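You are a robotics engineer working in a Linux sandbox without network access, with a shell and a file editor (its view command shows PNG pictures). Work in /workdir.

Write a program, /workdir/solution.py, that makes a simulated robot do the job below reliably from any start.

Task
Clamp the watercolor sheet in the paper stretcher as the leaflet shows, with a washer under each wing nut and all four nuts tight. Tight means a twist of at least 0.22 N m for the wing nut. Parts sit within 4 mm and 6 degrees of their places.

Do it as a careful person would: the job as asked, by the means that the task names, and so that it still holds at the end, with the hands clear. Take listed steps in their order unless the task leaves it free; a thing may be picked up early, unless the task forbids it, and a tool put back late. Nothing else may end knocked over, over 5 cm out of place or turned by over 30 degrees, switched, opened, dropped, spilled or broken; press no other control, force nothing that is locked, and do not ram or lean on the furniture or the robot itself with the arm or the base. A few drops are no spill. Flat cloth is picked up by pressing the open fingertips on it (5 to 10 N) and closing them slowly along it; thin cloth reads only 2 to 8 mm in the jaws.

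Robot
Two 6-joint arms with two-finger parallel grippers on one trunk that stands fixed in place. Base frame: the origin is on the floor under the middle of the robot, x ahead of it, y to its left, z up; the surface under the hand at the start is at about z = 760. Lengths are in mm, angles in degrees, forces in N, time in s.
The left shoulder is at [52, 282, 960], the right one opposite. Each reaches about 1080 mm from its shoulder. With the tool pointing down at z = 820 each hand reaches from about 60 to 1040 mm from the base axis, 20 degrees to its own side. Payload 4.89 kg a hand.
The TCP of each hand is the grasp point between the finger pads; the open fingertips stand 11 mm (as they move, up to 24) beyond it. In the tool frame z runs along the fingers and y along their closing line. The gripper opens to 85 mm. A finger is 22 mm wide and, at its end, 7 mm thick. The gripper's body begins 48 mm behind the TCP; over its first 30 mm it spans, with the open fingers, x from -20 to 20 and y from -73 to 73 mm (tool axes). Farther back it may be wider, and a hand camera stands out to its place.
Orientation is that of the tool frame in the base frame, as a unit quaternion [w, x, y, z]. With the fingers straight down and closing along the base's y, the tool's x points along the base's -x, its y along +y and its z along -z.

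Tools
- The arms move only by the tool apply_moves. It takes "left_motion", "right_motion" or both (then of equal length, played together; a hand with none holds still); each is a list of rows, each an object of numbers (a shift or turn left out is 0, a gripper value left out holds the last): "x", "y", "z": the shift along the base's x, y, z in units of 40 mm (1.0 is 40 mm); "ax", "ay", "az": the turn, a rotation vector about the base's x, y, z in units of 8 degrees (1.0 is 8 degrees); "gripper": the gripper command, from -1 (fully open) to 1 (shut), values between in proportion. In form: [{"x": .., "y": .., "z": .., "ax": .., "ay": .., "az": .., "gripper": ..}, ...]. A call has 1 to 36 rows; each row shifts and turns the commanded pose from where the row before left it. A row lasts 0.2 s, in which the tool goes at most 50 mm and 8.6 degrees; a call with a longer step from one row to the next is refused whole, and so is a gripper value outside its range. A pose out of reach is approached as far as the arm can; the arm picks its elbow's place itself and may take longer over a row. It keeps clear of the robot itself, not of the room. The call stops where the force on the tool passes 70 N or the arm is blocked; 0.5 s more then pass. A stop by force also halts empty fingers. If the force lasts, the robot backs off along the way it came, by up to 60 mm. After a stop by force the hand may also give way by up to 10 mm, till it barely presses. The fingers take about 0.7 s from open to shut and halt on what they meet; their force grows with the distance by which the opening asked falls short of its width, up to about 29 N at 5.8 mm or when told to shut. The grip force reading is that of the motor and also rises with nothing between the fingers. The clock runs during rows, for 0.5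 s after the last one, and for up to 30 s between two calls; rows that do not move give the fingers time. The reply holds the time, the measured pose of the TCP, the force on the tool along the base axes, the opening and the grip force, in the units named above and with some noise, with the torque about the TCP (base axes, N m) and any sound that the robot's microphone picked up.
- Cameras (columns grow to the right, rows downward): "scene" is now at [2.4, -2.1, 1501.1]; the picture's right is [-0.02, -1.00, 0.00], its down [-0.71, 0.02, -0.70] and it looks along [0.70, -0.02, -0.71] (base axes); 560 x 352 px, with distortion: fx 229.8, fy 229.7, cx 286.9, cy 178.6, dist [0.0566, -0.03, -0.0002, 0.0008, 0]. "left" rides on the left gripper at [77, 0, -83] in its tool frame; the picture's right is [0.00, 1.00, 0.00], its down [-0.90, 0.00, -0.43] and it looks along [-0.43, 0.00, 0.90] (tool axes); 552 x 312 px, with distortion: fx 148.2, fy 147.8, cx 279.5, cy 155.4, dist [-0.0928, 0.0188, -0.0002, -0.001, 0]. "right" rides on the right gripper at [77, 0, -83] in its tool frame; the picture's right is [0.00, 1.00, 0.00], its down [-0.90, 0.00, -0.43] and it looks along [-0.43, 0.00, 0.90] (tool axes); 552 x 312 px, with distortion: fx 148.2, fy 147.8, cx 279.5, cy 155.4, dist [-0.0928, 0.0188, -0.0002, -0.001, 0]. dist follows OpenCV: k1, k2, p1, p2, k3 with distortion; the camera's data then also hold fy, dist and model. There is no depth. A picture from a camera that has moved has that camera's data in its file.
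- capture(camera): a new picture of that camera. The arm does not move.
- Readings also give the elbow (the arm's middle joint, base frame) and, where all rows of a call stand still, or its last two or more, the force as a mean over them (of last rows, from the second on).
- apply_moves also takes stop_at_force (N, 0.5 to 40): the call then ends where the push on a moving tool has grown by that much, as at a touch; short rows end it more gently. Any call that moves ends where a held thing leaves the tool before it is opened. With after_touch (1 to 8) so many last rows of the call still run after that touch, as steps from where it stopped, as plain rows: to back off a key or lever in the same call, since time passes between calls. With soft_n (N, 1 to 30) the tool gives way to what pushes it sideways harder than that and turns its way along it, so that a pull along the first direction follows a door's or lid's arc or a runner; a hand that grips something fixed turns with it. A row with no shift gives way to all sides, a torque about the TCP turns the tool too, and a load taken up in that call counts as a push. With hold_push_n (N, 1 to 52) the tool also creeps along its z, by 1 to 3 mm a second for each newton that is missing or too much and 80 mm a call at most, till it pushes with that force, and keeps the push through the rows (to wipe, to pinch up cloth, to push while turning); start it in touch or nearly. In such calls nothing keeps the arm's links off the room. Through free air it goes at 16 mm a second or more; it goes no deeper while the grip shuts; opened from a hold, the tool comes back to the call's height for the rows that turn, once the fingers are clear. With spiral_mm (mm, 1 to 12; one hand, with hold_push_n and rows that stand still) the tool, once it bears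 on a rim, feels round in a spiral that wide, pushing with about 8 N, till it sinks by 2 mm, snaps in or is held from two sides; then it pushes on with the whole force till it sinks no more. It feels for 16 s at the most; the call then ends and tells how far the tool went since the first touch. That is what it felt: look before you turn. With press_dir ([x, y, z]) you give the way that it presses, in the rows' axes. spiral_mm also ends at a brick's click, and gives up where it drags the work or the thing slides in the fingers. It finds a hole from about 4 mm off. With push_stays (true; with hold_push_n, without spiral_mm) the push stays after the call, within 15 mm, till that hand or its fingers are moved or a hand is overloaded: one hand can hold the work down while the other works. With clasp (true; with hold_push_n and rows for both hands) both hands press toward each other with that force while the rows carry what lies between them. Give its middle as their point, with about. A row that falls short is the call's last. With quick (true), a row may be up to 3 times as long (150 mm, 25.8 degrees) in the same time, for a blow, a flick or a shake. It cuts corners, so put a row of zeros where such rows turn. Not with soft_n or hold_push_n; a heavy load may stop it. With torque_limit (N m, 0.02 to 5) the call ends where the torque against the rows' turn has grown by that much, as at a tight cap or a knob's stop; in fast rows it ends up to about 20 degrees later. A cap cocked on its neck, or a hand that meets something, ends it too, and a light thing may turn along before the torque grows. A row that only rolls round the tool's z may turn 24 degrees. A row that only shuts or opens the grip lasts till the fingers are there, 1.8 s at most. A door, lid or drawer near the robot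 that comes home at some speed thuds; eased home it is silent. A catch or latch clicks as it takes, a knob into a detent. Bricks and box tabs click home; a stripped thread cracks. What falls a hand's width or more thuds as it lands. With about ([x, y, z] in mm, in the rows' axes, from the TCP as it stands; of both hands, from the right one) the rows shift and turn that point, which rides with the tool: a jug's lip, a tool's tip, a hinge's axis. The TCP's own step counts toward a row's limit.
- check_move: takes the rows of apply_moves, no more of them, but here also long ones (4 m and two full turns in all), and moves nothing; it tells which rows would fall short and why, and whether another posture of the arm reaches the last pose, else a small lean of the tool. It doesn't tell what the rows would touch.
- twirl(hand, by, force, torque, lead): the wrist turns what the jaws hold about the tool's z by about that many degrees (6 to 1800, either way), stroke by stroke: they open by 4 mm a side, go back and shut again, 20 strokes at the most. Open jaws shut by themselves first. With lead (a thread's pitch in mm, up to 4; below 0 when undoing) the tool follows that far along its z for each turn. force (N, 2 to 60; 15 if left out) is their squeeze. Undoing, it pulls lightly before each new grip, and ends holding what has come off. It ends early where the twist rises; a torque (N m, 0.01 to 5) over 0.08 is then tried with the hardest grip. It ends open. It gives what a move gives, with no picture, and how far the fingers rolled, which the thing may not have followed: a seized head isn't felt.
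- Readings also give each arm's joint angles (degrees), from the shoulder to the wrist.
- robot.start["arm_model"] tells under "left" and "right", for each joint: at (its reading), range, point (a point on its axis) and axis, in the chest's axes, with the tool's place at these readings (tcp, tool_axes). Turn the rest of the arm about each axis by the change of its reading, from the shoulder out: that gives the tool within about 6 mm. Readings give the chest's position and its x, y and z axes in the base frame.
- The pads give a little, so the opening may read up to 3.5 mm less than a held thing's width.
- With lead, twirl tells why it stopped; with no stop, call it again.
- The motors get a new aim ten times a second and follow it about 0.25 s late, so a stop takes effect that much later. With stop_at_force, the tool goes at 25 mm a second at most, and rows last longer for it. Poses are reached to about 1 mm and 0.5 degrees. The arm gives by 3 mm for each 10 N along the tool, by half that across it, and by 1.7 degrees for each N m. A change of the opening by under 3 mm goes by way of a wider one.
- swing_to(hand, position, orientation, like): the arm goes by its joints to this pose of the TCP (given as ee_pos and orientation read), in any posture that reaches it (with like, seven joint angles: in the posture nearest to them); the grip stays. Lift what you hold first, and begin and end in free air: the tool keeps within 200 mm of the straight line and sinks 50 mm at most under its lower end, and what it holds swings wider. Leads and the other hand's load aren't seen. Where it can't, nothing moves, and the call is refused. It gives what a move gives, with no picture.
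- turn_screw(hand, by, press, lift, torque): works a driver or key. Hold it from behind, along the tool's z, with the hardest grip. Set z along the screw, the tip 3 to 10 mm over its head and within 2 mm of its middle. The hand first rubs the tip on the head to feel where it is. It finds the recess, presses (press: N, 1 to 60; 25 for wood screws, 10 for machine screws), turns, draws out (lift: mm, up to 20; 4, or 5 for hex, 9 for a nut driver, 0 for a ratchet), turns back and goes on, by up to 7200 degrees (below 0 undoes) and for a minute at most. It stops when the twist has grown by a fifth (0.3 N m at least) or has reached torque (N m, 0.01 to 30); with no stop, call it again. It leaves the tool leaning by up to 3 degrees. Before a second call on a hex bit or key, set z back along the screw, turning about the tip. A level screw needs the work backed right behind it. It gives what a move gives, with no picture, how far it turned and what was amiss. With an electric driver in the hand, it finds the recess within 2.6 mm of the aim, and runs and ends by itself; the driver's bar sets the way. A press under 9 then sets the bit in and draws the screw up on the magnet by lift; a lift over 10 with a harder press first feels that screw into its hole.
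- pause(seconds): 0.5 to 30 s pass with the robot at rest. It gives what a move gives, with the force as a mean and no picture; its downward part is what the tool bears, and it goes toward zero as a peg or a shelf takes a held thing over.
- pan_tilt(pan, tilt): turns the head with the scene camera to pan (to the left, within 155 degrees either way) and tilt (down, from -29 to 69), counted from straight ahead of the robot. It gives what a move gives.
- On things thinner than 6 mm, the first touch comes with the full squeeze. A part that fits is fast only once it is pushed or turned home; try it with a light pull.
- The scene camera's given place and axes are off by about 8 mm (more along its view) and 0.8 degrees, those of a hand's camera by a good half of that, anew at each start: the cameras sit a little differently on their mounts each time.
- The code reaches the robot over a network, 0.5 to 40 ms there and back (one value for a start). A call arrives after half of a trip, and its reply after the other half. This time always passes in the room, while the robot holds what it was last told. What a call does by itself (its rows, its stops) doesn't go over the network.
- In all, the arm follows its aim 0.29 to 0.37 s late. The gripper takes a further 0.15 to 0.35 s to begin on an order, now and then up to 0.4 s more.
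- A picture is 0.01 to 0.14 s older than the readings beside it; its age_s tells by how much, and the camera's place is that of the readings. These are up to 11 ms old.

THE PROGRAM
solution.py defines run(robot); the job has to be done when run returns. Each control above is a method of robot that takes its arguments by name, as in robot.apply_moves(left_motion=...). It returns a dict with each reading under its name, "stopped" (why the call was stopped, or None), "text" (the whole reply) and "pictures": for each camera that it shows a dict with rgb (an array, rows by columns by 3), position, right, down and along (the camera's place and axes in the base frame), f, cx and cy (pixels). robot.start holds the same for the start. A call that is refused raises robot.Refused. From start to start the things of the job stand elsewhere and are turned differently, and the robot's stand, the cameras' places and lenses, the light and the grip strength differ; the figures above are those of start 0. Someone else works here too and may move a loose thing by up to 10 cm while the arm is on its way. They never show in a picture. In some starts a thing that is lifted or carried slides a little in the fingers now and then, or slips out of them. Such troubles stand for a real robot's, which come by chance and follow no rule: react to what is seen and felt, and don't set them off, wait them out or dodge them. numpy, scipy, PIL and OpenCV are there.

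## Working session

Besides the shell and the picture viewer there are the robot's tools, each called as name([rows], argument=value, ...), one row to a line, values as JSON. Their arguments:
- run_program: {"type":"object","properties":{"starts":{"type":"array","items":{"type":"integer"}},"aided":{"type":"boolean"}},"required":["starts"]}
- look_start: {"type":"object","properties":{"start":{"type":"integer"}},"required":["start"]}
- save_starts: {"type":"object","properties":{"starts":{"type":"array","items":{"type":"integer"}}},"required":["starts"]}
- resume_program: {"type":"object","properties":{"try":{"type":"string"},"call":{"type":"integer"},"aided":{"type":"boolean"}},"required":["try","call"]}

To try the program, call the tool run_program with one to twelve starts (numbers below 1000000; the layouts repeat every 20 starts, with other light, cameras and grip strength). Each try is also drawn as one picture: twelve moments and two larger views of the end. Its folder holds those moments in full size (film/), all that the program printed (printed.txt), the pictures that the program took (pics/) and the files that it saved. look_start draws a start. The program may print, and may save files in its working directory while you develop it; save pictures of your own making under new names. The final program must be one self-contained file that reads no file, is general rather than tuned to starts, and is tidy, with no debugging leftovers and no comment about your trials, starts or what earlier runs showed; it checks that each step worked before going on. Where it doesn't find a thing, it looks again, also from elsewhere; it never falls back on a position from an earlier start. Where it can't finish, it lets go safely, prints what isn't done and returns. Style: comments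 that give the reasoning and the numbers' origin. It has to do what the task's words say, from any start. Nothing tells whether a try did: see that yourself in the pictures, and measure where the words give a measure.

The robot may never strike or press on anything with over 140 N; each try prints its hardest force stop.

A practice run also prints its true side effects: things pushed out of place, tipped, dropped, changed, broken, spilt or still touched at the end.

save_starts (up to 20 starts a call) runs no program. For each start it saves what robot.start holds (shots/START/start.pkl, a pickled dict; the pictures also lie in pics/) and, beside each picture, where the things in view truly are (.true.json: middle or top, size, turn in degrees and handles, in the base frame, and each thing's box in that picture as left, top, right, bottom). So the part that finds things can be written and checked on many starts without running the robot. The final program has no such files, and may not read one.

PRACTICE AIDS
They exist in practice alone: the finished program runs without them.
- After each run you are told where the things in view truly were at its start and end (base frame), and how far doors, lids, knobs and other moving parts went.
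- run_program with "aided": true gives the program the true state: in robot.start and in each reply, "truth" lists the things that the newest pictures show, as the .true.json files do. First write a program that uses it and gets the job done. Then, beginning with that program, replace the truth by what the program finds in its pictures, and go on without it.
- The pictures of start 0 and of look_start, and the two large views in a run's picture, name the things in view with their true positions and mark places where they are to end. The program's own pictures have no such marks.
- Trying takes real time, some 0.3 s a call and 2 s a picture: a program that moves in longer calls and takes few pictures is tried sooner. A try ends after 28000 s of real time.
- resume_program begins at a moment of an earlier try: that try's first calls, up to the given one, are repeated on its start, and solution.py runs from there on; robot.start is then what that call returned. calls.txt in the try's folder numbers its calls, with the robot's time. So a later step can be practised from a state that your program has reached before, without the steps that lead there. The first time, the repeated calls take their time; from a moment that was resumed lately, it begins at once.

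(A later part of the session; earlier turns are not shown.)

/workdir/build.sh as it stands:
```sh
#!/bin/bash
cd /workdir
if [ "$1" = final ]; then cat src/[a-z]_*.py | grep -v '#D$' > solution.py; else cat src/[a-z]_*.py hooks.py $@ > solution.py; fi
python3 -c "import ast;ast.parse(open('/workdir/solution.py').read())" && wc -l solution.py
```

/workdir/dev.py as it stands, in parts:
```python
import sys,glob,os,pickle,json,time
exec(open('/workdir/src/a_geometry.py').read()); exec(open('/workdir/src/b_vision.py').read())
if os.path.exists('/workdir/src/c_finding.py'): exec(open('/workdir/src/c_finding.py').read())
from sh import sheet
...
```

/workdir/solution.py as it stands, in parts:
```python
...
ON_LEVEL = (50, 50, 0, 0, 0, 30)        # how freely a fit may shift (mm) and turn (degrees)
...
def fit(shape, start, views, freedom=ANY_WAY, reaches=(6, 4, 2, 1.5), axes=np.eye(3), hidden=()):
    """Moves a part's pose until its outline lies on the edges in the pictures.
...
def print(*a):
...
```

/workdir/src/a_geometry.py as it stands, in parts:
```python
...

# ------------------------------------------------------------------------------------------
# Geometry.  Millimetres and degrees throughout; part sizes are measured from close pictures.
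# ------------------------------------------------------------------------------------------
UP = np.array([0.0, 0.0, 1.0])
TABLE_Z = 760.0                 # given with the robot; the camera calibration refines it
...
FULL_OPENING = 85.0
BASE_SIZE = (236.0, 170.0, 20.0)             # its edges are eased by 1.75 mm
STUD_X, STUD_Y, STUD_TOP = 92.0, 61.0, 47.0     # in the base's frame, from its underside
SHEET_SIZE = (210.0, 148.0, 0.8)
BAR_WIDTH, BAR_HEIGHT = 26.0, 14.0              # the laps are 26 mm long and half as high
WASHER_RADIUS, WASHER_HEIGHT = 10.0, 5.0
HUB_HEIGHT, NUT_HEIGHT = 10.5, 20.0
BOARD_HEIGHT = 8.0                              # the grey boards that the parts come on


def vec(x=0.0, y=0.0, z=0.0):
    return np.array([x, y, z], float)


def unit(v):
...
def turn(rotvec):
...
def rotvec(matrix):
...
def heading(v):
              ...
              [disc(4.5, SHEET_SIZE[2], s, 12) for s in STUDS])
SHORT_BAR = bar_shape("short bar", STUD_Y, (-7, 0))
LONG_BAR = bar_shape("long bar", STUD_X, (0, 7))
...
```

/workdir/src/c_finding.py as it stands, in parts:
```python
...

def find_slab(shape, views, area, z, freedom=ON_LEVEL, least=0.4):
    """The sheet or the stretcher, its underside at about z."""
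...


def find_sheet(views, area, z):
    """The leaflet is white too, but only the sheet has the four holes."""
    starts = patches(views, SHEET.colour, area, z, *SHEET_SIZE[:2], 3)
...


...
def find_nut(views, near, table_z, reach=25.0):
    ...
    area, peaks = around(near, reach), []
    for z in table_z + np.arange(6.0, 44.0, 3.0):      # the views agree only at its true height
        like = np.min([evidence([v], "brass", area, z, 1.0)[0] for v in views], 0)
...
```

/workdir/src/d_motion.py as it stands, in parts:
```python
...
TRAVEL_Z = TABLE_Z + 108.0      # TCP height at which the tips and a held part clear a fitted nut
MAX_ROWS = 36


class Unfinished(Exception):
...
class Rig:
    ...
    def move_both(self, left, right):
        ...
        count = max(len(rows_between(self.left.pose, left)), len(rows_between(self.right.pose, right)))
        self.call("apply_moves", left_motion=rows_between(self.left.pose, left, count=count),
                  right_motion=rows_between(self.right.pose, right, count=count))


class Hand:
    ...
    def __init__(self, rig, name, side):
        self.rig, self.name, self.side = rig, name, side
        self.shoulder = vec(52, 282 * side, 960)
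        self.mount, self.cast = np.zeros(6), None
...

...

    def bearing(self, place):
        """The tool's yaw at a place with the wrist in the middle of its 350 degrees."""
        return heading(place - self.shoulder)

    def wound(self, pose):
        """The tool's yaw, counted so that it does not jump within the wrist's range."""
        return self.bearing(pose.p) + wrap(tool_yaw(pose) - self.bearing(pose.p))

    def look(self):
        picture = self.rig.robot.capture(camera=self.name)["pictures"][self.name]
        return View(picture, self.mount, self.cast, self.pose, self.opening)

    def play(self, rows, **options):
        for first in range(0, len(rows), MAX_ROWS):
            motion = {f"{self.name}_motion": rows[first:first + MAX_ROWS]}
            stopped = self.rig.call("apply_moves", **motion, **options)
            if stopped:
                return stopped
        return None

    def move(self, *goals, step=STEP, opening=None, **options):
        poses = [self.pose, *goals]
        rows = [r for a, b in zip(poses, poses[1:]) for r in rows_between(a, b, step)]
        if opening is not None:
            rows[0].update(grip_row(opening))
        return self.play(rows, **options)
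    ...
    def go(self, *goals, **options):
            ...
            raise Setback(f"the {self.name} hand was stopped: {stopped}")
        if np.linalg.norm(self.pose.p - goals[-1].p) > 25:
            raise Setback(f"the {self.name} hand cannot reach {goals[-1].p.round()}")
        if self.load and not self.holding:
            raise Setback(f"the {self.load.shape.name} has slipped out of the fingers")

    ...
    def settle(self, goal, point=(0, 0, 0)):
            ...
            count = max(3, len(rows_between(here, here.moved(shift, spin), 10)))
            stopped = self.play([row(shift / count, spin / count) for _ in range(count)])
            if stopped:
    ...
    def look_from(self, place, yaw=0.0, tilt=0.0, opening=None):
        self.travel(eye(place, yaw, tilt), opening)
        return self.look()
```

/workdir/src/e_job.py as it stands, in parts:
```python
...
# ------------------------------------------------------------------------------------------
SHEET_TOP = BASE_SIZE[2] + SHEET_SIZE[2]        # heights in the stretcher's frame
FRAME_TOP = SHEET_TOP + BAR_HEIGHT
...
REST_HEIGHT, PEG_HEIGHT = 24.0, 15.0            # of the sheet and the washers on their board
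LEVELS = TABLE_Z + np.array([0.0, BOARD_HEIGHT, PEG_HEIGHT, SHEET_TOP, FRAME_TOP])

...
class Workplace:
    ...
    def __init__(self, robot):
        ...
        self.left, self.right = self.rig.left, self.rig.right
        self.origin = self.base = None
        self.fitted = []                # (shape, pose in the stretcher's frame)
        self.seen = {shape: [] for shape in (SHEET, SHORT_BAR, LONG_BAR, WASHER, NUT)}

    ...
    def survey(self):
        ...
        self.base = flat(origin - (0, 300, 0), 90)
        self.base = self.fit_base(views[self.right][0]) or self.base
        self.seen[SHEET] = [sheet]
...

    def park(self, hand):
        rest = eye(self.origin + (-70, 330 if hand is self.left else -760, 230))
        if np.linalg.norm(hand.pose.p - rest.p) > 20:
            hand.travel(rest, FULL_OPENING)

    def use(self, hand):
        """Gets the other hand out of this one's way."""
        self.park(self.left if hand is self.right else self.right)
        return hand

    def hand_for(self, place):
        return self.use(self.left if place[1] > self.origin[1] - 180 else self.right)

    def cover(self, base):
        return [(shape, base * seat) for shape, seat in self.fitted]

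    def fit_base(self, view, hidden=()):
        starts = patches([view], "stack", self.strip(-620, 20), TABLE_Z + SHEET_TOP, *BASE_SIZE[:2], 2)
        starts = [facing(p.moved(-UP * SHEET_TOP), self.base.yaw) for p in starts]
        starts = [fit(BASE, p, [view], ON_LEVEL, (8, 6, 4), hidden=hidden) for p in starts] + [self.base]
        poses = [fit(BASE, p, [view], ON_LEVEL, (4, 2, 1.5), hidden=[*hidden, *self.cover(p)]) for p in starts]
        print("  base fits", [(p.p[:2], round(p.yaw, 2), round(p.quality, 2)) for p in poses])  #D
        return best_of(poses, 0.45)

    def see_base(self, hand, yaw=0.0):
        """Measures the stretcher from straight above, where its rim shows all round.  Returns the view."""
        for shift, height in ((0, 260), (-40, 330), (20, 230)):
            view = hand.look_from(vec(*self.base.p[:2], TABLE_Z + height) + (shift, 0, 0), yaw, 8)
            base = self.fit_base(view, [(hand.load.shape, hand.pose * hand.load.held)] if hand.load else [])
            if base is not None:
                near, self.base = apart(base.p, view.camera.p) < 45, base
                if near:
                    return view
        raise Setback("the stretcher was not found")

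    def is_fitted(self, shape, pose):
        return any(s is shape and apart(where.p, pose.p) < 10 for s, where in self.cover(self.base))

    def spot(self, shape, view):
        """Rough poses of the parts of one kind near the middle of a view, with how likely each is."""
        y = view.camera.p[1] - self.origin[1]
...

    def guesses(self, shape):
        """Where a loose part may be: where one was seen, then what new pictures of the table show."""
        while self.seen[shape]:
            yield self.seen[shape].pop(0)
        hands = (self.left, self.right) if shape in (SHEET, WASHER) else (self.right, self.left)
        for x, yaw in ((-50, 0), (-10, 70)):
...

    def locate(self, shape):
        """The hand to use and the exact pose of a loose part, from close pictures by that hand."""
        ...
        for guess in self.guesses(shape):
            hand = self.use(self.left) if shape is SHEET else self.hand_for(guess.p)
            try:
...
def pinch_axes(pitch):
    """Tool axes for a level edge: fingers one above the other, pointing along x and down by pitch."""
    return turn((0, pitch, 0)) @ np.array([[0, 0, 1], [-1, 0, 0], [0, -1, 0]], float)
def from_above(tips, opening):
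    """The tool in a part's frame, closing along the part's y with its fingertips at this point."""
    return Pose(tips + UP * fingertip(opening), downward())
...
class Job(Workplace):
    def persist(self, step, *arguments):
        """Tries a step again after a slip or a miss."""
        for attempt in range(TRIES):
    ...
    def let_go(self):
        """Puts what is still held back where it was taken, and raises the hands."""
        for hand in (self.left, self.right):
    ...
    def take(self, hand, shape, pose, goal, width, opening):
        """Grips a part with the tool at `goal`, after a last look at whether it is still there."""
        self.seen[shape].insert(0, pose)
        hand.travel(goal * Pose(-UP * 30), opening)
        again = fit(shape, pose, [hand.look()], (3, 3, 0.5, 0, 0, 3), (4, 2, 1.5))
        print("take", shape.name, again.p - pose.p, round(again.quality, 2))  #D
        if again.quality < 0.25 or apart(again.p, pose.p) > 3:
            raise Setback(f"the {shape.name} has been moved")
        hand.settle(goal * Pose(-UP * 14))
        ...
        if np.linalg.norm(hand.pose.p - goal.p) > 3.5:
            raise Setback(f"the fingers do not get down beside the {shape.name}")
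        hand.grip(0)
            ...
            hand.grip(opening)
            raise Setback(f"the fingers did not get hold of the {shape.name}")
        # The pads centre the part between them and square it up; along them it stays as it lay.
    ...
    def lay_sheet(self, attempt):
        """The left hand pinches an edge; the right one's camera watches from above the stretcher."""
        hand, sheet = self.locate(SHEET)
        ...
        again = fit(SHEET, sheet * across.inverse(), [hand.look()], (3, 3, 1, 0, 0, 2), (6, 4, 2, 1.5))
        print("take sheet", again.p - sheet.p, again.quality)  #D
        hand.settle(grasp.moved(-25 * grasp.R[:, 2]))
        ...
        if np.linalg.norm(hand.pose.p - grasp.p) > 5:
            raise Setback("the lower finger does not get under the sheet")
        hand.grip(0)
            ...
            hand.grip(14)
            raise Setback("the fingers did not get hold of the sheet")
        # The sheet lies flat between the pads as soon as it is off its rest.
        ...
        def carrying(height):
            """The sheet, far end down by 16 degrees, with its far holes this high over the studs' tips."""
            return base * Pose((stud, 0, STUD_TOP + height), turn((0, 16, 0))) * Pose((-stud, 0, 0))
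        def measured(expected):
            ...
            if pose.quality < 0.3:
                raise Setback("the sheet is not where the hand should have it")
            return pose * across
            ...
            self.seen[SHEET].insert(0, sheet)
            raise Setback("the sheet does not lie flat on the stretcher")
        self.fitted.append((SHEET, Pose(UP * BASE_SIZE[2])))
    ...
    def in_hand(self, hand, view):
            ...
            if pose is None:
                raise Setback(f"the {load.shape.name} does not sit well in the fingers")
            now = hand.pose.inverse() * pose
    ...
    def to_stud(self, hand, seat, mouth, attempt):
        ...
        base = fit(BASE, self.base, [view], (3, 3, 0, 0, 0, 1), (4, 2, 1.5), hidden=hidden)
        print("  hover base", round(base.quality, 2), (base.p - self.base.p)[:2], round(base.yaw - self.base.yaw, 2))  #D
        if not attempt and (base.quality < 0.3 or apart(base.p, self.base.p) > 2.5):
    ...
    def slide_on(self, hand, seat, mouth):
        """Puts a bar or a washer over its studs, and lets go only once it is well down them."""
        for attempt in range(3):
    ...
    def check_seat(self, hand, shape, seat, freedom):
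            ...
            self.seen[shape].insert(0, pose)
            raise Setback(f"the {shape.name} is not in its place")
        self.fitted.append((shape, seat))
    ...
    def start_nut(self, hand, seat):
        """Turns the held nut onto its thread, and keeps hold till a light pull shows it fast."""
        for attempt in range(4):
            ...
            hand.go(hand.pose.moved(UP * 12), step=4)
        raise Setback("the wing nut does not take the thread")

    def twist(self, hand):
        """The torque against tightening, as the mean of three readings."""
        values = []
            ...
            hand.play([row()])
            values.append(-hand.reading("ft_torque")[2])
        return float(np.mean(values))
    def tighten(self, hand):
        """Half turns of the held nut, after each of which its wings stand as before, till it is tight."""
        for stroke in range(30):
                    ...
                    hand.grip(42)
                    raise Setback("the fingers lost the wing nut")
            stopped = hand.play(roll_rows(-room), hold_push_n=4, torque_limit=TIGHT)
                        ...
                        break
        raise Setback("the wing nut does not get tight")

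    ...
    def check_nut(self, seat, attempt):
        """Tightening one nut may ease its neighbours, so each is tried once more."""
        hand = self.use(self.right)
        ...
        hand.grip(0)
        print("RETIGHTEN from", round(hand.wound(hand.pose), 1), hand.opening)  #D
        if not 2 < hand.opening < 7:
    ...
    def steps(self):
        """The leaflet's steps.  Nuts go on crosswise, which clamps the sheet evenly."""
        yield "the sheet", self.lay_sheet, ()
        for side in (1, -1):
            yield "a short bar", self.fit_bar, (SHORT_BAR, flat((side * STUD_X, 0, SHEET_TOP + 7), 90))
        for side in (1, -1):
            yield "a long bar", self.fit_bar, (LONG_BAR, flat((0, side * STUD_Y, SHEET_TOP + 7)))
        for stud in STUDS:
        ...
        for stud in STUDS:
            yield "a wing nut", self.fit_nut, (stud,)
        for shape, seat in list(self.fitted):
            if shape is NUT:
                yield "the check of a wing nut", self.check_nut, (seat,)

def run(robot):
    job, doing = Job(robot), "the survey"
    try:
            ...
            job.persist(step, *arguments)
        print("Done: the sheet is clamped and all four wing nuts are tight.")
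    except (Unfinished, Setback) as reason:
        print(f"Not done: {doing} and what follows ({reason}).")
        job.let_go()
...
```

View /workdir/v/a.png

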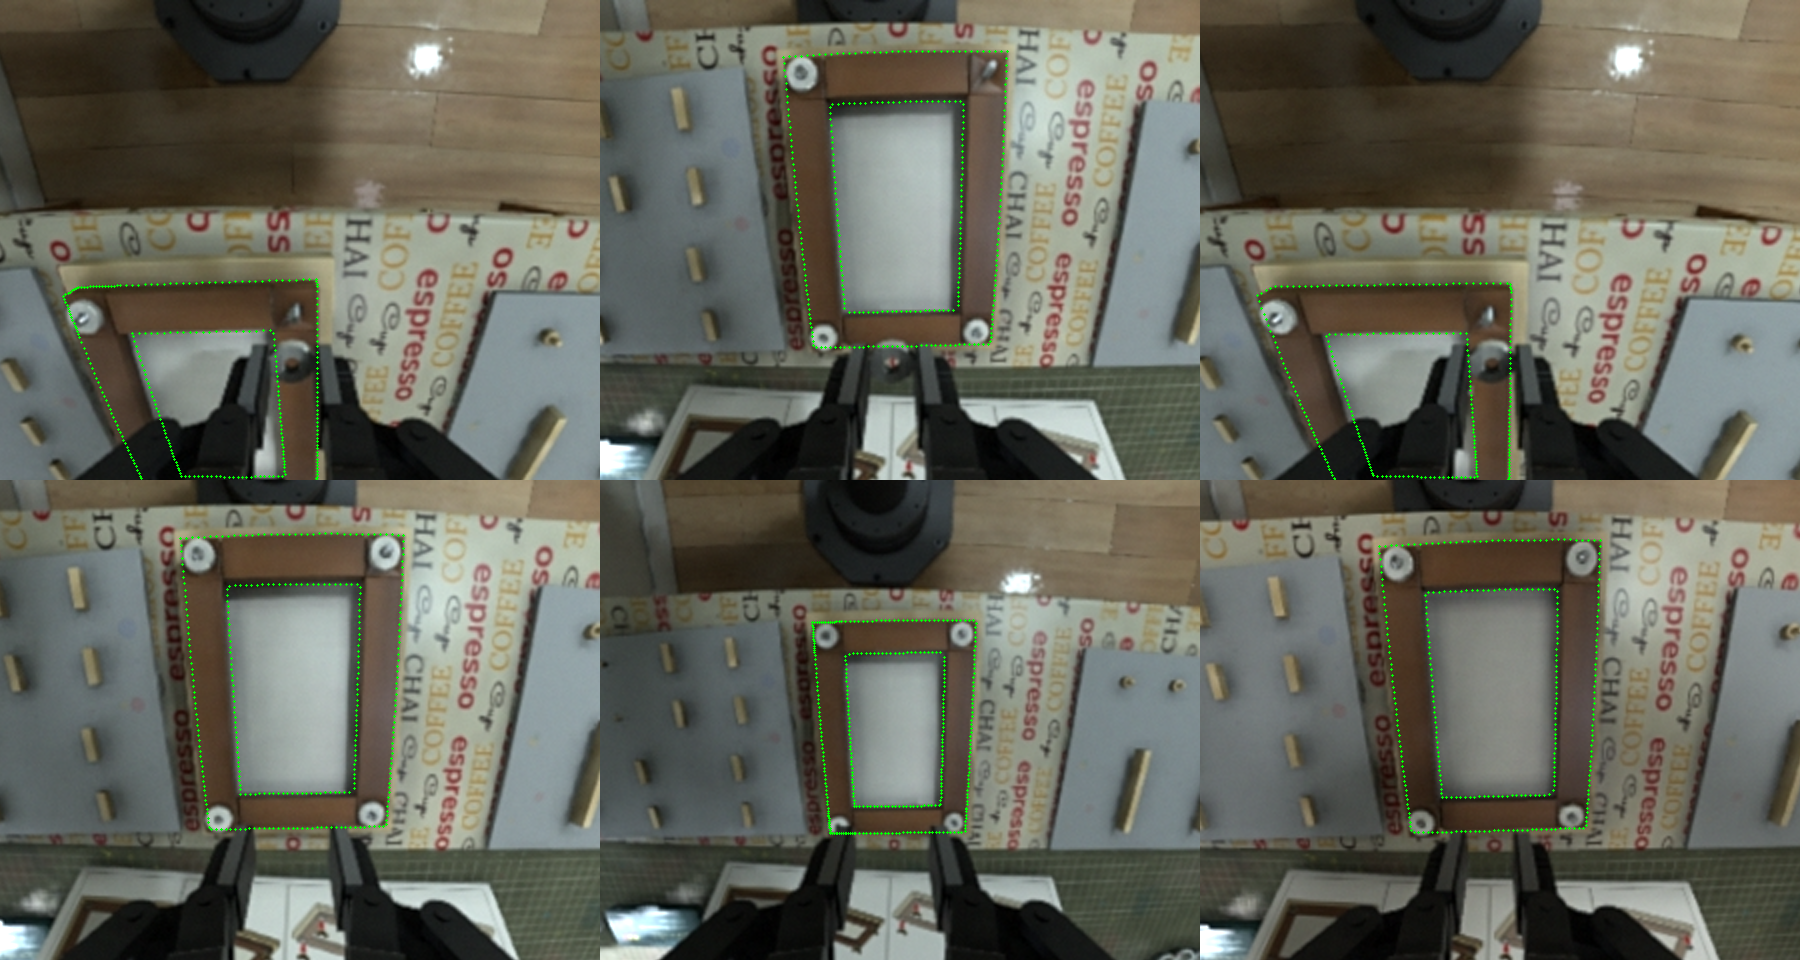

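```bash
cd /workdir && rm -rf src_old2 && cp -r src src_old2 && python3 - <<'E'
import re
p='src/a_geometry.py'; s=open(p).read()
s=s.replace('''BOARD_HEIGHT = 8.0                              # the grey boards that the parts come on
''','''BOARD_HEIGHT = 8.0                              # the grey boards that the parts come on
REST_HEIGHT, PEG_HEIGHT = 24.0, 15.0            # of the sheet and the washers as they come
SHEET_TOP = BASE_SIZE[2] + SHEET_SIZE[2]        # heights in the stretcher's frame
FRAME_TOP = SHEET_TOP + BAR_HEIGHT
NUT_SEAT = FRAME_TOP + WASHER_HEIGHT
''')
s=s.replace('''SHORT_BAR = bar_shape''','''FRAME = Shape("frame", "mahogany", [box((-105, 105), (s * 48, s * 74), (SHEET_TOP, FRAME_TOP)) for s in (1, -1)]
              + [box((s * 79, s * 105), (-74, 74), (SHEET_TOP, FRAME_TOP)) for s in (1, -1)])
SHORT_BAR = bar_shape''')
open(p,'w').write(s)

p='src/c_finding.py'; s=open(p).read()
a=s.index('def find_slab'); b=s.index('def find_sheet'); s=s[:a]+s[b:]
s=s.replace("table_z + np.arange(6.0, 44.0, 3.0)","table_z + np.arange(6.0, 60.0, 3.0)")
open(p,'w').write(s)

p='src/d_motion.py'; s=open(p).read()
s=s.replace('''MAX_ROWS = 36
''','''MAX_ROWS = 36
MARGIN = 15.0                   # so much of the arm's stretch is kept in reserve
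''')
s=s.replace("self.shoulder = vec(52, 282 * side, 960)","self.shoulder = vec(60, 420 * side, 960)        # where the arm's first two axes cross")
a=s.index('    def bearing'); b=s.index('    def wound')
s=s[:a]+'''    def bearing(self, place):
        """The heading of the arm's plane, which passes 134 mm beside the wrist.

        With the fingers down it is also the tool's yaw in the middle of the wrist's 350 degrees.
        """
        out = place - self.shoulder
        return heading(out) + self.side * np.degrees(np.arcsin(134 / max(np.hypot(*out[:2]), 134)))

    def spare(self, pose):
        """How much farther the arm could stretch at this pose; the lengths are those of its arm_model."""
        wrist = pose(-242 * UP)
        across = toward(self.bearing(wrist) + 90)
        span = wrist + 100 * unit(np.cross(across, pose.R[:, 2])) - self.shoulder
        return 817 - np.linalg.norm(span - across * (span @ across))

    def reaches(self, place):
        return self.spare(Pose((*place[:2], TRAVEL_Z), downward())) >= MARGIN

    def within_reach(self, pose):
        """The pose, drawn toward the shoulder as far as is needed."""
        while self.spare(pose) < MARGIN:
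            pose = pose.moved(5 * unit(self.shoulder - pose.p))
        return pose

'''+s[b:]
s=s.replace('''        if np.linalg.norm(self.pose.p - goals[-1].p) > 25:
            raise Setback(f"the {self.name} hand cannot reach {goals[-1].p.round()}")
''','''        if np.linalg.norm(self.pose.p - goals[-1].p) > 25:
            raise Setback(f"the {self.name} hand cannot reach {goals[-1].p.round()}")
''')
s=s.replace('''stopped = self.play([row(shift / count, spin / count) for _ in range(count)])''','''stopped = self.play([row(shift / count, spin / count) for _ in range(count)], stop_at_force=6)''')
s=s.replace('''self.travel(eye(place, yaw, tilt), opening)''','''self.travel(self.within_reach(eye(place, yaw, tilt)), opening)''')
s=s.replace('''        self.call("apply_moves", left_motion=rows_between(self.left.pose, left, count=count),''','''        self.call("apply_moves", left_motion=rows_between(self.left.pose, left, count=count),''')
open(p,'w').write(s)

p='src/e_job.py'; s=open(p).read()
a=s.index('SHEET_TOP = BASE_SIZE'); b=s.index('LEVELS = ')
s=s[:a]+s[b:]
cut=s.index('# ------------------------------------------------------------------------------------------\n# The job')
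w=s[:cut].rstrip()+'\n'
a=w.index('    def park'); b=w.index('    def is_fitted')
w=w[:a]+'''    def park(self, hand):
        rest = eye(self.origin + (-70, 200 if hand is self.left else -760, 230))
        if np.linalg.norm(hand.pose.p - rest.p) > 20:
            hand.travel(rest, FULL_OPENING)

    def use(self, hand):
        """Gets the other hand out of this one's way."""
        self.park(self.left if hand is self.right else self.right)
        return hand

    def hand_for(self, place, target=None):
        """The hand on a part's side; on the stretcher, the other if only that can take it to its target."""
        y = place[1] - self.origin[1]
        hand, other = (self.left, self.right) if y > -160 else (self.right, self.left)
        if -480 < y < -120 and target is not None and not (hand.reaches(place) and hand.reaches(target)):
            hand = other if other.reaches(place) and other.reaches(target) else hand
        return self.use(hand)

    def cover(self, base):
        return [(shape, base * seat) for shape, seat in self.fitted]

    def refit_base(self, start, view, freedom, reaches):
        """The stretcher by its rim, or by the frame once the four bars hide most of that."""
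        framed = sum(shape in (SHORT_BAR, LONG_BAR) for shape, _ in self.fitted) == 4
        hidden = [] if framed else self.cover(start)
        hidden += [(hand.load.shape, hand.pose * hand.load.held) for hand in (self.left, self.right) if hand.load]
        return fit(FRAME if framed else BASE, start, [view], freedom, reaches, hidden=hidden)

    def find_base(self, view):
        starts = patches([view], "stack", self.strip(-620, 20), TABLE_Z + SHEET_TOP, *BASE_SIZE[:2], 2)
        starts = [facing(p.moved(-UP * SHEET_TOP), self.base.yaw) for p in starts]
        starts = [fit(BASE, p, [view], ON_LEVEL, (8, 6, 4)) for p in starts]
        poses = [self.refit_base(p, view, ON_LEVEL, (4, 2, 1.5)) for p in [self.base] + starts]
        print("  base fits", [(p.p[:2], round(p.yaw, 2), round(p.quality, 2)) for p in poses])  #D
        return best_of(poses, 0.35)

    def see_base(self, hand):
        """Measures the stretcher from above, its length across the picture.  Returns the view.

        The camera stands 40 mm short of the middle, so that the fingers hide none of the studs.
        """
        for short, height in ((40, 260), (40, 260), (70, 340), (20, 220)):
            yaw = facing(self.base * flat((0, 0, 0), 90), 45 * hand.side).yaw
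            view = hand.look_from(self.base(UP * height) - short * toward(yaw), yaw)
            base = self.find_base(view)
            if base is not None:
                stayed = apart(base.p, self.base.p) < 35 and abs(wrap(base.yaw - self.base.yaw)) < 25
                self.base = base
                if stayed:
                    self.measured_by = hand
                    return view
        raise Setback("the stretcher was not found")

'''+w[b:]
w=w.replace("self.origin = self.base = None","self.origin = self.base = None\n        self.measured_by = None         # the hand whose camera has seen the stretcher since it was last touched")
w=w.replace("self.fit_base(views[self.right][0])","self.find_base(views[self.right][0])")
w=w.replace('''    def locate(self, shape):''','''    def locate(self, shape, target=None):''').replace("self.hand_for(guess.p)","self.hand_for(guess.p, target)")
open('src/e_place.py','w').write(w)
import os; os.remove(p)
E
cat > src/f_job.py <<'E'


# ------------------------------------------------------------------------------------------
# The job
# ------------------------------------------------------------------------------------------
PINCH = 14.0                    # how far the fingertips reach over the sheet's edge
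NUT_TIPS = HUB_HEIGHT + 1.5     # the fingertips' height on a nut: on its wings, clear of the hub
WING_WIDTH = 3.6
CLEAR_OF_WINGS = 52.0           # the wings span 34 mm, and the nut may stand a little off the tool's axis
LEAD_IN = 0.7                   # half of the 1.4 mm that a nut sinks when its hole finds the stud
TIGHT = 0.32                    # N m: well over the 0.22 asked, whatever the sensor's 0.03 of noise
TRIES = 7


def pinch_axes(pitch):
    """Tool axes for a level edge: fingers one above the other, pointing along x and down by pitch."""
    return turn((0, pitch, 0)) @ np.array([[0, 0, 1], [-1, 0, 0], [0, -1, 0]], float)


def from_above(tips, opening, tilt=0.0):
    """The tool in a part's frame, closing along the part's y with its fingertips at this point."""
    return Pose(tips, downward(0, tilt)) * Pose(-UP * fingertip(opening))


NUT_GRASP = from_above(UP * NUT_TIPS, WING_WIDTH)


class Load:
    """What a hand holds: its pose in the tool's frame, and the way back to where it was taken."""

    def __init__(self, shape, held, taken_at, width, opening):
        self.shape, self.held, self.width, self.opening = shape, held, width, opening
        self.way = [taken_at]
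        self.on_stud = False


class Job(Workplace):
    def persist(self, step, *arguments):
        """Tries a step again after a slip or a miss."""
        for attempt in range(TRIES):
            try:
                return step(*arguments, attempt)
            except Setback as setback:
                print("SETBACK", setback)  #D
                reason = setback
                self.let_go()
        raise Unfinished(reason)

    def let_go(self):
        """Puts what is still held back where it was taken, and raises the hands."""
        self.measured_by = None
        for hand in (self.left, self.right):
            try:
                if hand.holding and (not hand.load.on_stud or self.draw_off(hand)):
                    self.put_back(hand)
            except Setback:
                if hand.holding:
                    hand.shift(UP * (TABLE_Z - hand.pose.p[2]), step=4, stop_at_force=4)
            if hand.load:
                self.expect(hand.load.shape, hand.pose * hand.load.held, dropped=not hand.holding)
                self.release(hand)
            if hand.pose.p[2] < TRAVEL_Z - 3:
                hand.shift(-25 * hand.pose.R[:, 2], step=8)
                hand.shift(UP * max(0.0, TRAVEL_Z - hand.pose.p[2]))

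    def put_back(self, hand):
        taken_at, *way = hand.load.way
        if hand.load.shape is SHEET:        # it has to leave the studs the way it came
            for pose in way[::-1]:
                hand.go(pose, step=15)
        else:
            hand.travel(taken_at.moved(UP * 25))
        hand.move(taken_at, step=4, stop_at_force=5)

    def draw_off(self, hand):
        """Lifts the load off its stud, unless it is fast there and the stretcher would come along.

        A corner of the stretcher weighs 2.5 N or more, a bar under 0.7 N.
        """
        for rise in (4, 14):
            hand.shift(UP * rise, step=2)
            if hand.lift() < -1.8:
                hand.shift(-UP * (rise + 2), step=2, stop_at_force=5)
                return False
        hand.load.on_stud = False
        return True

    def release(self, hand):
        opening, hand.load = hand.load.opening, None
        hand.grip(opening)

    def take(self, hand, shape, pose, goal, width, opening, slack):
        """Grips a part with the tool at `goal`, after a last look at whether it is still there.

        The fingers may land on something beside the part, up to `slack` short of the goal.
        """
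        self.expect(shape, pose)
        hand.travel(goal * Pose(-UP * 30), opening)
        again = fit(shape, pose, [hand.look()], (3, 3, 0.5, 0, 0, 3), (4, 2, 1.5))
        print("take", shape.name, again.p - pose.p, round(again.quality, 2))  #D
        if again.quality < 0.25 or apart(again.p, pose.p) > 3:
            raise Setback(f"the {shape.name} has been moved")
        hand.settle(goal * Pose(-UP * 14))
        if hand.move(goal, step=4, stop_at_force=5):
            hand.shift(UP * 1.0)
        elif shape is NUT:                  # it will be turned about the tool's axis
            hand.settle(goal)
        if np.linalg.norm(hand.pose.p - goal.p) > slack:
            raise Setback(f"the fingers do not get down beside the {shape.name}")
        hand.grip(0)
        if not 0.6 * width < hand.opening < width + 3:
            hand.grip(opening)
            raise Setback(f"the fingers did not get hold of the {shape.name}")
        # The pads centre the part between them and square it up; along them it stays as it lay.
        held = Pose((hand.pose.inverse() * pose).p * (1, 0, 1), goal.R.T @ pose.R)
        hand.load = Load(shape, held, hand.pose, width, opening)
        self.seen[shape].pop(0)
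        hand.go(hand.pose.moved(UP * 25), step=10)

    # ---------------------------------------------------------------------------- the sheet
    def lay_sheet(self, attempt):
        """The left hand pinches an edge; the right one's camera watches from above the stretcher."""
        hand, sheet = self.locate(SHEET)
        self.expect(SHEET, sheet)
        if apart(sheet.p, self.base.p) < 250:
            self.park(hand)
        self.see_base(self.right)
        if not self.sheet_is_on(sheet):
            # x runs from the pinched edge into the sheet, and across the stretcher from the left.
            across = flat((0, 0, 0), 90 * (abs(wrap(self.base.yaw, 180)) < 45))
            self.pinch_sheet(hand, facing(sheet * across, -45) * across.inverse(), across)
            self.hang_sheet(hand, across)
            self.park(hand)
            view = self.see_base(self.right)
            sheet = fit(SHEET, self.base * Pose(UP * BASE_SIZE[2]), [view], (5, 5, 5, 3, 3, 3), (6, 4, 2, 1.5))
            self.expect(SHEET, sheet)
            if sheet.quality < 0.4 or not self.sheet_is_on(sheet):
                raise Setback("the sheet does not lie flat on the stretcher")
        self.fitted.append((SHEET, Pose(UP * BASE_SIZE[2])))

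    def sheet_is_on(self, sheet):
        holes = (self.base.inverse() * facing(sheet, self.base.yaw))(np.c_[STUDS, np.zeros(4)])
        print("  holes", np.abs(holes[:, :2] - STUDS).max().round(1), holes[:, 2], round(sheet.quality, 2))  #D
        return np.abs(holes[:, :2] - STUDS).max() < 5 and holes[:, 2].max() < BASE_SIZE[2] + 12

    def pinch_sheet(self, hand, sheet, across):
        """Takes the edge that overhangs the rest.  The tool must point down by 36 degrees to clear the table."""
        half = np.abs(across.R[:, 0]) @ SHEET_SIZE / 2
        edge = flat((sheet * across)((PINCH / 2 - half, 0, 0.4)), (sheet * across).yaw)

        def pinching(pitch):
            return edge * Pose(R=pinch_axes(pitch)) * Pose(-UP * (fingertip(0) - PINCH / 2))

        grasp = pinching(36).moved(UP * 1.0)
        hand.travel(grasp.moved(-40 * grasp.R[:, 2] + 20 * UP), 14)
        again = fit(SHEET, sheet, [hand.look()], (3, 3, 1, 0, 0, 2), (6, 4, 2, 1.5))
        print("take sheet", again.p - sheet.p, round(again.quality, 2))  #D
        if again.quality < 0.3 or apart(again.p, sheet.p) > 4:
            raise Setback("the sheet has been moved")
        hand.settle(grasp.moved(-25 * grasp.R[:, 2]))
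        hand.move(grasp, stop_at_force=5)
        if np.linalg.norm(hand.pose.p - grasp.p) > 5:
            raise Setback("the lower finger does not get under the sheet")
        hand.grip(0)
        if hand.opening < 0.5:
            hand.grip(14)
            raise Setback("the fingers did not get hold of the sheet")
        # The sheet lies flat between the pads as soon as it is off its rest.
        held = pinching(0).inverse() * edge * Pose((half - PINCH / 2, 0, -0.4))
        hand.load = Load(SHEET, held * across.inverse(), hand.pose, SHEET_SIZE[2], 16)
        self.seen[SHEET].pop(0)
        for pitch, height, step in ((30, 30, 8), (15, 90, 20)):
            hand.load.way.append(pinching(pitch).moved(UP * height))
            hand.go(hand.load.way[-1], step=step)

    def hang_sheet(self, hand, across):
        """Hooks the far holes over their studs, then lowers the near ones over theirs."""
        load, base = hand.load, facing(self.base * across, -90)
        half, stud = np.abs(across.R[:, 0]) @ SHEET_SIZE / 2, np.abs(across.R[:2, 0]) @ STUDS[0]
        held, pinch = load.held * across, Pose((PINCH / 2 - half, 0, 0))
        self.measured_by = None

        def measured(expected, freedom):
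            """The pads fix the sheet's plane, but it may have turned or slid between them."""
            view = self.right.look()
            starts = [expected * pinch * flat((0, 0, 0), yaw) * pinch.inverse() for yaw in (0, -8, 8)]
            pose = best_of([fit(SHEET, p * across.inverse(), [view], freedom, (10, 6, 4, 2, 1.5), p.R)
                            for p in starts], 0.0)
            print("  sheet", round(pose.quality, 2), round(pose.holes, 2), base.inverse()(pose.p), rotvec(base.R.T @ pose.R @ across.R))  #D
            if pose.quality < 0.3:
                raise Setback("the sheet is not where the hand should have it")
            return pose * across

        def carrying(height):
            """The tool with the sheet's far end down by 16 degrees, its far holes this high over the studs."""
            return base * Pose((stud, 0, STUD_TOP + height), turn((0, 16, 0))) * Pose((-stud, 0, 0)) * held.inverse()

        def lying(pitch, back):
            """The sheet with its far edge on the base, drawn back so that the near holes meet their studs."""
            return base * Pose((half - back, 0, BASE_SIZE[2] - 1), turn((0, pitch, 0))) * Pose((-half, 0, 0))

        def prying(pitch, back):
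            """The tool for that pose of the sheet, at 34 degrees so that its body clears the table."""
            return lying(pitch, back) * pinch * Pose(R=turn((0, 34 - pitch, 0))) * pinch.inverse() * held.inverse()

        load.way.append(carrying(18))
        hand.go(carrying(18), step=25)
        for attempt in range(4):
            for height in (8, 4):
                held = hand.pose.inverse() * measured(hand.pose * held, (6, 6, 1.5, 0.5, 0.7, 4))
                hand.settle(carrying(height), held((stud, 0, 0)))
            hooked = carrying(BASE_SIZE[2] - STUD_TOP + 2.5)
            hand.move(hooked, step=5, stop_at_force=3)
            far_holes = base.inverse()(measured(hand.pose * held, (6, 6, 5, 1, 4, 4))((stud, 0, 0)))
            print("  far holes", far_holes, hand.pose.p[2] - hooked.p[2])  #D
            if far_holes[2] < BASE_SIZE[2] + 14 and hand.pose.p[2] < hooked.p[2] + 10:
                break
            hand.go(carrying(12), step=8)
        else:
            raise Setback("the sheet's far holes do not go over their studs")

        over = np.degrees(np.arcsin((STUD_TOP - BASE_SIZE[2] + 5) / (half + stud)))
        low = np.degrees(np.arcsin(15 / (2 * half - PINCH)))     # room for the lower finger
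        load.way += [hooked, prying(16, 0)]
        hand.go(prying(16, 0), prying(over, 2.5), step=4)
        aside = vec()
        for extra in ((0, 0), (0, 0), (-2, 0), (2, 0), (0, 1.5), (0, -1.5)):
            near_holes = base.inverse()(measured(lying(over, 2.5), (4, 4, 1.5, 0.5, 1, 2))((-stud, 0, 0)))
            aside = hand.pose.p - prying(over, 2.5).p + base.R @ (*extra[:1], extra[1] - near_holes[1], 0)
            aside = base.R @ (base.R.T @ aside * (0, 1, 0) + (extra[0], 0, 0))
            hand.settle(prying(over, 2.5).moved(aside), held(pinch.p))
            down = prying(low, 3).moved(aside)
            hand.move(prying((over + low) / 2, 3).moved(aside), down, step=2, stop_at_force=5)
            print("  near holes", near_holes, aside, hand.pose.p[2] - down.p[2])  #D
            if hand.pose.p[2] < down.p[2] + 6:
                self.release(hand)
                hand.shift(-25 * base.R[:, 0], step=8)
                return
            hand.go(prying(over, 2.5).moved(aside), step=4)
        raise Setback("the sheet's near holes do not go over their studs")

    # ------------------------------------------------------------- bars, washers and nuts
    def grasp_for(self, hand, pose, seat, tips, width):
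        """The tool's pose on a part: upright, or leaning as little as it takes to reach both places."""
        def spare(grasp):
            return min(hand.spare((where * grasp).moved(UP * 55)) for where in (pose, self.base * seat))

        grasps = [from_above(tips, width, tilt) for tilt in (0, -10, 10, -20, 20)]
        return pose * max(grasps, key=lambda grasp: min(spare(grasp), MARGIN))

    def in_hand(self, hand, view):
        """A bar's pose in the fingers is plain to see; they hide too much of a nut."""
        load = hand.load
        if load.shape.holes:
            starts = [hand.pose * load.held * Pose((x, 0, 0), turn((0, pitch, 0)))
                      for x, pitch in ((0, 0), (0, -8), (0, 8), (-10, 0), (10, 0))]
            poses = [fit(load.shape, p, [view], (10, 1, 1, 0, 5, 0.5), (6, 4, 2, 1.5), p.R) for p in starts]
            pose = best_of(poses, 0.4)
            if pose is None:
                raise Setback(f"the {load.shape.name} does not sit well in the fingers")
            now = hand.pose.inverse() * pose
            print("  held", round(pose.quality, 2), now.p - load.held.p, rotvec(now.R @ load.held.R.T))  #D
            load.held = now

    def to_stud(self, hand, seat, mouth, depth):
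        """Carries the load over its stud or studs and lowers it till it touches; short of `depth`, it feels round.

        `seat` is its place in the stretcher's frame and `mouth` the height of its hole's lower end.
        Returns the tool's height with that end level with the studs' tips.
        """
        load = hand.load

        def goal(height):
            return (self.base * seat).moved(UP * (STUD_TOP - mouth - seat.p[2] + height)) * load.held.inverse()

        for _ in range(2):
            if self.measured_by is not hand:
                self.see_base(hand)
            self.measured_by = None
            hand.travel(goal(30))
            view = hand.look()
            self.in_hand(hand, view)
            base = self.refit_base(self.base, view, (3, 3, 0, 0, 0, 1), (4, 2, 1.5))
            print("  hover base", round(base.quality, 2), (base.p - self.base.p)[:2], round(base.yaw - self.base.yaw, 2))  #D
            if base.quality > 0.3 and apart(base.p, self.base.p) < 2.5:     # nobody has moved it
                self.base = flat((base.p + self.base.p) / 2, self.base.yaw)
                break
        hand.go(goal(8), stop_at_force=6)
        hand.settle(goal(3), load.held.p)
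        off = hand.pose(load.held.p) - goal(3)(load.held.p)  #D
        load.on_stud, tips = True, goal(0).p[2]
        hand.shift(UP * (tips - 6 - hand.pose.p[2]), step=1.2, stop_at_force=4)
        print("DEPTH", load.shape.name, round(tips - hand.pose.p[2], 2), "off", off[:2])  #D
        if tips - hand.pose.p[2] < depth:
            hand.play([row()] * 3, hold_push_n=5, spiral_mm=4, press_dir=[0, 0, -1])
            print("SPIRAL", round(tips - hand.pose.p[2], 2), (hand.pose(load.held.p) - goal(3)(load.held.p))[:2])  #D
        return tips

    def jiggle(self, hand, push):
        """Presses down while circling by more than the holes' play, which frees a lap that rests on an edge."""
        corners = [vec()] + [1.3 * toward(self.base.yaw + 45 + 90 * k) for k in range(8)] + [vec()]
        hand.play([row(b - a) for a, b in zip(corners, corners[1:])] + [row()] * 2,
                  hold_push_n=push, press_dir=[0, 0, -1])

    def slide_on(self, hand, seat, mouth):
        """Puts a bar or a washer over its studs, and lets go only once it is well down them."""
        for _ in range(3):
            tips = self.to_stud(hand, seat, mouth, 1.0)
            seated = tips - (STUD_TOP - mouth - seat.p[2])
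            if tips - hand.pose.p[2] > 4:
                hand.shift(UP * (seated - 1 - hand.pose.p[2]), step=3, stop_at_force=5)
            for push in (6, 10, 15):
                if hand.pose.p[2] < seated + 2 or tips - hand.pose.p[2] < 0.7:
                    break
                print("  before", round(hand.pose.p[2] - seated, 2))  #D
                self.jiggle(hand, push)
            print("SEATED", round(hand.pose.p[2] - seated, 2))  #D
            if hand.pose.p[2] < seated + 3 or not self.draw_off(hand):
                return self.release(hand)
        raise Setback(f"the {hand.load.shape.name} does not go down its stud")

    def is_in_place(self, hand, shape, seat):
        """Whether a look from above shows a part on this seat."""
        view = self.see_base(hand)
        pose = fit(shape, self.base * seat, [view], (2, 2, 0, 0, 0, 1), (3, 2, 1.5))
        print("CHECK", shape.name, round(pose.quality, 2), (self.base * seat).inverse()(pose.p), round(contrast(shape, pose, [view]), 2))  #D
        return pose.quality > 0.35 and apart(pose.p, self.base(seat.p)) < 3 and contrast(shape, pose, [view]) > 0.2

    def put_on(self, shape, seat, attempt):
        """A bar or a washer.  One that got onto its studs in a failed try stays there."""
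        target = self.base(seat.p)
        if not (attempt and self.is_in_place(self.hand_for(target), shape, seat)):
            hand, pose = self.locate(shape, target if shape is WASHER else None)
            self.expect(shape, pose)
            if self.measured_by is not hand:
                self.see_base(hand)
            self.seen[shape].pop(0)
            if shape is WASHER:     # the tips end just above its underside; a new try takes it another way round
                pose, aim = flat(pose.p, (0, 60, -60)[attempt % 3]), flat(seat.p, -self.base.yaw)
                self.take(hand, shape, pose, self.grasp_for(hand, pose, aim, UP * 1.0, 20), 20, 32, 3)
                self.slide_on(hand, aim, 0.0)
            else:                   # the camera stays on the near side of the hand or beside it, off the leaflet
                aim = self.base.inverse() * facing(self.base * seat, np.clip(pose.yaw, -20, 20))
                tips = vec((0, 25, -25)[attempt % 3], 0, -3.0)
                self.take(hand, shape, pose, self.grasp_for(hand, pose, aim, tips, BAR_WIDTH), BAR_WIDTH, 39, 6.5)
                self.slide_on(hand, aim, shape.lap_zs[0])
            if not self.is_in_place(hand, shape, seat):
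                self.expect(shape, self.base * seat, dropped=True)
                raise Setback(f"the {shape.name} is not in its place")
        self.fitted.append((shape, seat))

    def set_down(self, hand, nut):
        """Stands a nut on the middle of the sheet, where either hand can take it squarely."""
        self.expect(NUT, nut)
        if self.measured_by is not hand:
            self.see_base(hand)
        self.seen[NUT].pop(0)
        spot, axis = self.base(UP * SHEET_TOP), nut.R[:, 2]
        if lean(axis) < 50:
            nut = facing(nut, 0)
            self.take(hand, NUT, nut, nut * NUT_GRASP, WING_WIDTH, 18, 3.5)
            R = downward()
        else:
            # Held across the wings' tips, it comes upright as the tool tilts by 75 degrees.
            along = self.base.R[:, int(abs(self.base.R[1, 1]) > 0.7)]
            room = (STUD_Y if abs(self.base.R[1, 1]) > 0.7 else STUD_X) - BAR_WIDTH / 2
            along = along * -hand.side * np.sign(along[1])
            spot = spot + along * (room - 35)
            bearing = hand.bearing(nut.p)
            yaw = bearing + np.clip(wrap(heading(-axis) - bearing), -168, 168)
            grasp = Pose(nut(UP * 19), downward(yaw, -10))
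            grasp.p[2] = nut(UP * 5)[2] - 7.0 + 2.5
            self.take(hand, NUT, nut, grasp * Pose(-UP * fingertip(33)), 33, 46, 3.5)
            R = downward(heading(-along), 65)
        part = Pose(R=R) * hand.load.held
        goal = Pose(spot - vec(*part.p[:2], part(NUT.corners)[:, 2].min()), R)
        hand.travel(Pose(goal.p + UP * 60, downward(tool_yaw(goal))))
        hand.go(goal.moved(UP * 40))
        hand.settle(goal.moved(UP * 8))
        hand.shift(-UP * 10, step=1.2, stop_at_force=3)
        print("STAND", hand.pose.p - goal.p)  #D
        self.release(hand)
        hand.shift(-30 * R[:, 2] + 10 * UP, step=8)
        self.expect(NUT, flat(spot))

    def start_nut(self, hand, seat):
        """Turns the held nut onto its thread, and keeps hold till a light pull shows it fast."""
        bearing = hand.bearing(self.base(seat.p))
        for _ in range(4):
            tips = self.to_stud(hand, flat(seat.p, bearing + 100 - self.base.yaw), 0.0, LEAD_IN)
            hand.play(roll_rows(-250), hold_push_n=4, torque_limit=0.15)
            print("  fore", round(tips - hand.pose.p[2], 2), hand.reading("force"))  #D
            if not self.draw_off(hand):
                hand.load = None
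                return
        raise Setback("the wing nut does not take the thread")

    def grip_wings(self, hand):
        """Shuts on a nut's wings.  The pads turn a free nut into line, unless its wings stand right across."""
        for _ in range(3):
            hand.grip(0)
            if 2 < hand.opening < 7:
                return
            lost = hand.opening <= 2
            hand.grip(CLEAR_OF_WINGS)
            if lost:
                break
            hand.play(roll_rows(-70 * np.sign(hand.wound(hand.pose) - hand.bearing(hand.pose.p))))
        raise Setback("the fingers lost the wing nut")

    def twist(self, hand):
        """The torque against tightening, as the mean of three readings."""
        values = []
        for _ in range(3):
            hand.play([row()])
            values.append(-hand.reading("ft_torque")[2])
        return float(np.mean(values))

    def tighten(self, hand):
        """Half turns of the held nut, after each of which its wings stand as before, till it is tight."""
        for stroke in range(30):
            room = hand.wound(hand.pose) - (hand.bearing(hand.pose.p) - 150)
            if room < 40:
                upright = rotvec(downward(tool_yaw(hand.pose)) @ hand.pose.R.T)
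                hand.play([grip_row(CLEAR_OF_WINGS), row(spin=upright)] + roll_rows(180))
                self.grip_wings(hand)
                room = hand.wound(hand.pose) - (hand.bearing(hand.pose.p) - 150)
            if hand.play(roll_rows(-room), hold_push_n=4, torque_limit=TIGHT):
                for _ in range(6):
                    twist = self.twist(hand)
                    print("TWIST", stroke, round(twist, 3), round(hand.wound(hand.pose), 1), hand.pose.p)  #D
                    if twist > TIGHT - 0.04:
                        return
                    if not hand.play(roll_rows(-24, 3), torque_limit=max(0.05, TIGHT - twist)):
                        break
        raise Setback("the wing nut does not get tight")

    def hand_at(self, place):
        """The hand for a stud's nut: the right one, on whose side the nuts lie, if it reaches."""
        return self.use(self.right if self.right.reaches(place) else self.left)

    def nut_on(self, hand, seat):
        """The pose of the nut on a stud, or None."""
        self.see_base(hand)
        nut = self.inspect_nut(hand, NUT, self.base * seat)
        if nut is None or apart(nut.p, self.base(seat.p)) > 4 or lean(nut.R[:, 2]) > 12:
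            return None
        return flat((*self.base(seat.p)[:2], np.clip(nut.p[2], TABLE_Z + NUT_SEAT, TABLE_Z + STUD_TOP)), nut.yaw)

    def go_to_nut(self, hand, nut):
        """Grips a nut on its stud with room in the wrist for tightening."""
        goal = facing(nut, hand.bearing(nut.p)) * NUT_GRASP
        hand.travel(goal.moved(UP * 22), 24)
        hand.settle(goal.moved(UP * 12))
        hand.move(goal, step=4, stop_at_force=5)
        if hand.pose.p[2] > goal.p[2] + 4:
            raise Setback("the fingers do not get down beside the wing nut")
        self.measured_by = None
        self.grip_wings(hand)

    def fit_nut(self, seat, attempt):
        target = self.base(seat.p)
        nut = self.nut_on(self.hand_at(target), seat) if attempt else None
        if nut is not None:
            hand = self.hand_at(target)
            self.go_to_nut(hand, nut)
        else:
            for _ in range(4):
                hand, nut = self.locate(NUT, target)
                if lean(nut.R[:, 2]) <= 12 and hand.reaches(target):
                    break
                self.set_down(hand, nut)
            else:
                raise Setback("the wing nut cannot be taken squarely")
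            self.expect(NUT, nut)
            if self.measured_by is not hand:
                self.see_base(hand)
            self.seen[NUT].pop(0)
            nut = facing(nut, 0)
            self.take(hand, NUT, nut, nut * NUT_GRASP, WING_WIDTH, 18, 3.5)
            self.start_nut(hand, seat)
        self.tighten(hand)
        nut = self.base.inverse() * hand.pose * NUT_GRASP.inverse()
        print("NUT", nut.p - seat.p)  #D
        hand.grip(30)
        self.fitted.append((NUT, flat(seat.p, nut.yaw)))

    def check_nut(self, seat, attempt):
        """Tightening one nut may ease its neighbours, so each is tried once more."""
        hand = self.hand_at(self.base(seat.p))
        if attempt:
            nut = self.nut_on(hand, seat)
            if nut is None:
                raise Setback("the wing nut is not seen on its stud")
        else:
            self.see_base(hand)
            nut = self.base * seat
        self.go_to_nut(hand, nut)
        print("RETIGHTEN from", round(hand.wound(hand.pose), 1), hand.opening)  #D
        self.tighten(hand)
        hand.grip(30)

    def steps(self):
        """The leaflet's steps.  Nuts go on crosswise, which clamps the sheet evenly."""
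        yield "the sheet", self.lay_sheet, ()
        for side in (1, -1):
            yield "a short bar", self.put_on, (SHORT_BAR, flat((side * STUD_X, 0, SHEET_TOP + 7), 90))
        for side in (1, -1):
            yield "a long bar", self.put_on, (LONG_BAR, flat((0, side * STUD_Y, SHEET_TOP + 7)))
        for stud in STUDS:
            yield "a washer", self.put_on, (WASHER, flat((*stud, FRAME_TOP)))
        for stud in STUDS:
            yield "a wing nut", self.fit_nut, (flat((*stud, NUT_SEAT)),)
        for shape, seat in list(self.fitted):
            if shape is NUT:
                yield "the check of a wing nut", self.check_nut, (seat,)


def run(robot):
    job, doing = Job(robot), "the survey"
    try:
        job.survey()
        for doing, step, arguments in job.steps():
            print("==", doing)  #D
            job.persist(step, *arguments)
        print("Done: the sheet is clamped and all four wing nuts are tight.")
    except (Unfinished, Setback) as reason:
        print(f"Not done: {doing} and what follows ({reason}).")
        job.let_go()
    if job.origin is not None:
        for hand in (job.left, job.right):
            job.park(hand)
E
python3 - <<'E'
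p='/workdir/src/e_place.py'; s=open(p).read()
s=s.replace('''    def guesses(self, shape):
        """Where a loose part may be: where one was seen, then what new pictures of the table show."""
        while self.seen[shape]:
            yield self.seen[shape].pop(0)
''','''    def expect(self, shape, pose, dropped=False):
        """Notes where to look first for a part.  One that fell may have bounced, so it is looked for from above."""
        if dropped:
            self.fallen[shape] = vec(*pose.p[:2], TABLE_Z)
        else:
            self.seen[shape].insert(0, pose)

    def guesses(self, shape):
        """Where a loose part may be: where one fell or was seen, then what new pictures of the table show."""
        if shape in self.fallen:
            place = self.fallen.pop(shape)
            view = self.hand_for(place).look_from(place + (-40, 0, 240), 0, 0, FULL_OPENING)
            near = [pose for _, pose in self.spot(shape, view) if not self.is_fitted(shape, pose)]
            yield from sorted(near, key=lambda pose: apart(pose.p, place))[:2]
        while self.seen[shape]:
            yield self.seen[shape].pop(0)
''')
s=s.replace('''        self.seen = {shape: []''','''        self.fallen = {}
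        self.seen = {shape: []''')
open(p,'w').write(s)
p='/workdir/src/f_job.py'; s=open(p).read()
s=s.replace('''        aside = vec()
        for extra in ((0, 0), (0, 0), (-2, 0), (2, 0), (0, 1.5), (0, -1.5)):
''','''        for along, beside in ((0, 0), (0, 0), (-2, 0), (2, 0), (0, 1.5), (0, -1.5)):
''').replace('''            aside = hand.pose.p - prying(over, 2.5).p + base.R @ (*extra[:1], extra[1] - near_holes[1], 0)
            aside = base.R @ (base.R.T @ aside * (0, 1, 0) + (extra[0], 0, 0))
''','''            beside += (hand.pose.p - prying(over, 2.5).p) @ base.R[:, 1] - near_holes[1]
            aside = base.R @ (along, beside, 0)
''')
open(p,'w').write(s)
E
./build.sh; python3 -m pyflakes solution.py 2>&1 | head
```

```text
1566 solution.py
python3.13: No module named pyflakes
```

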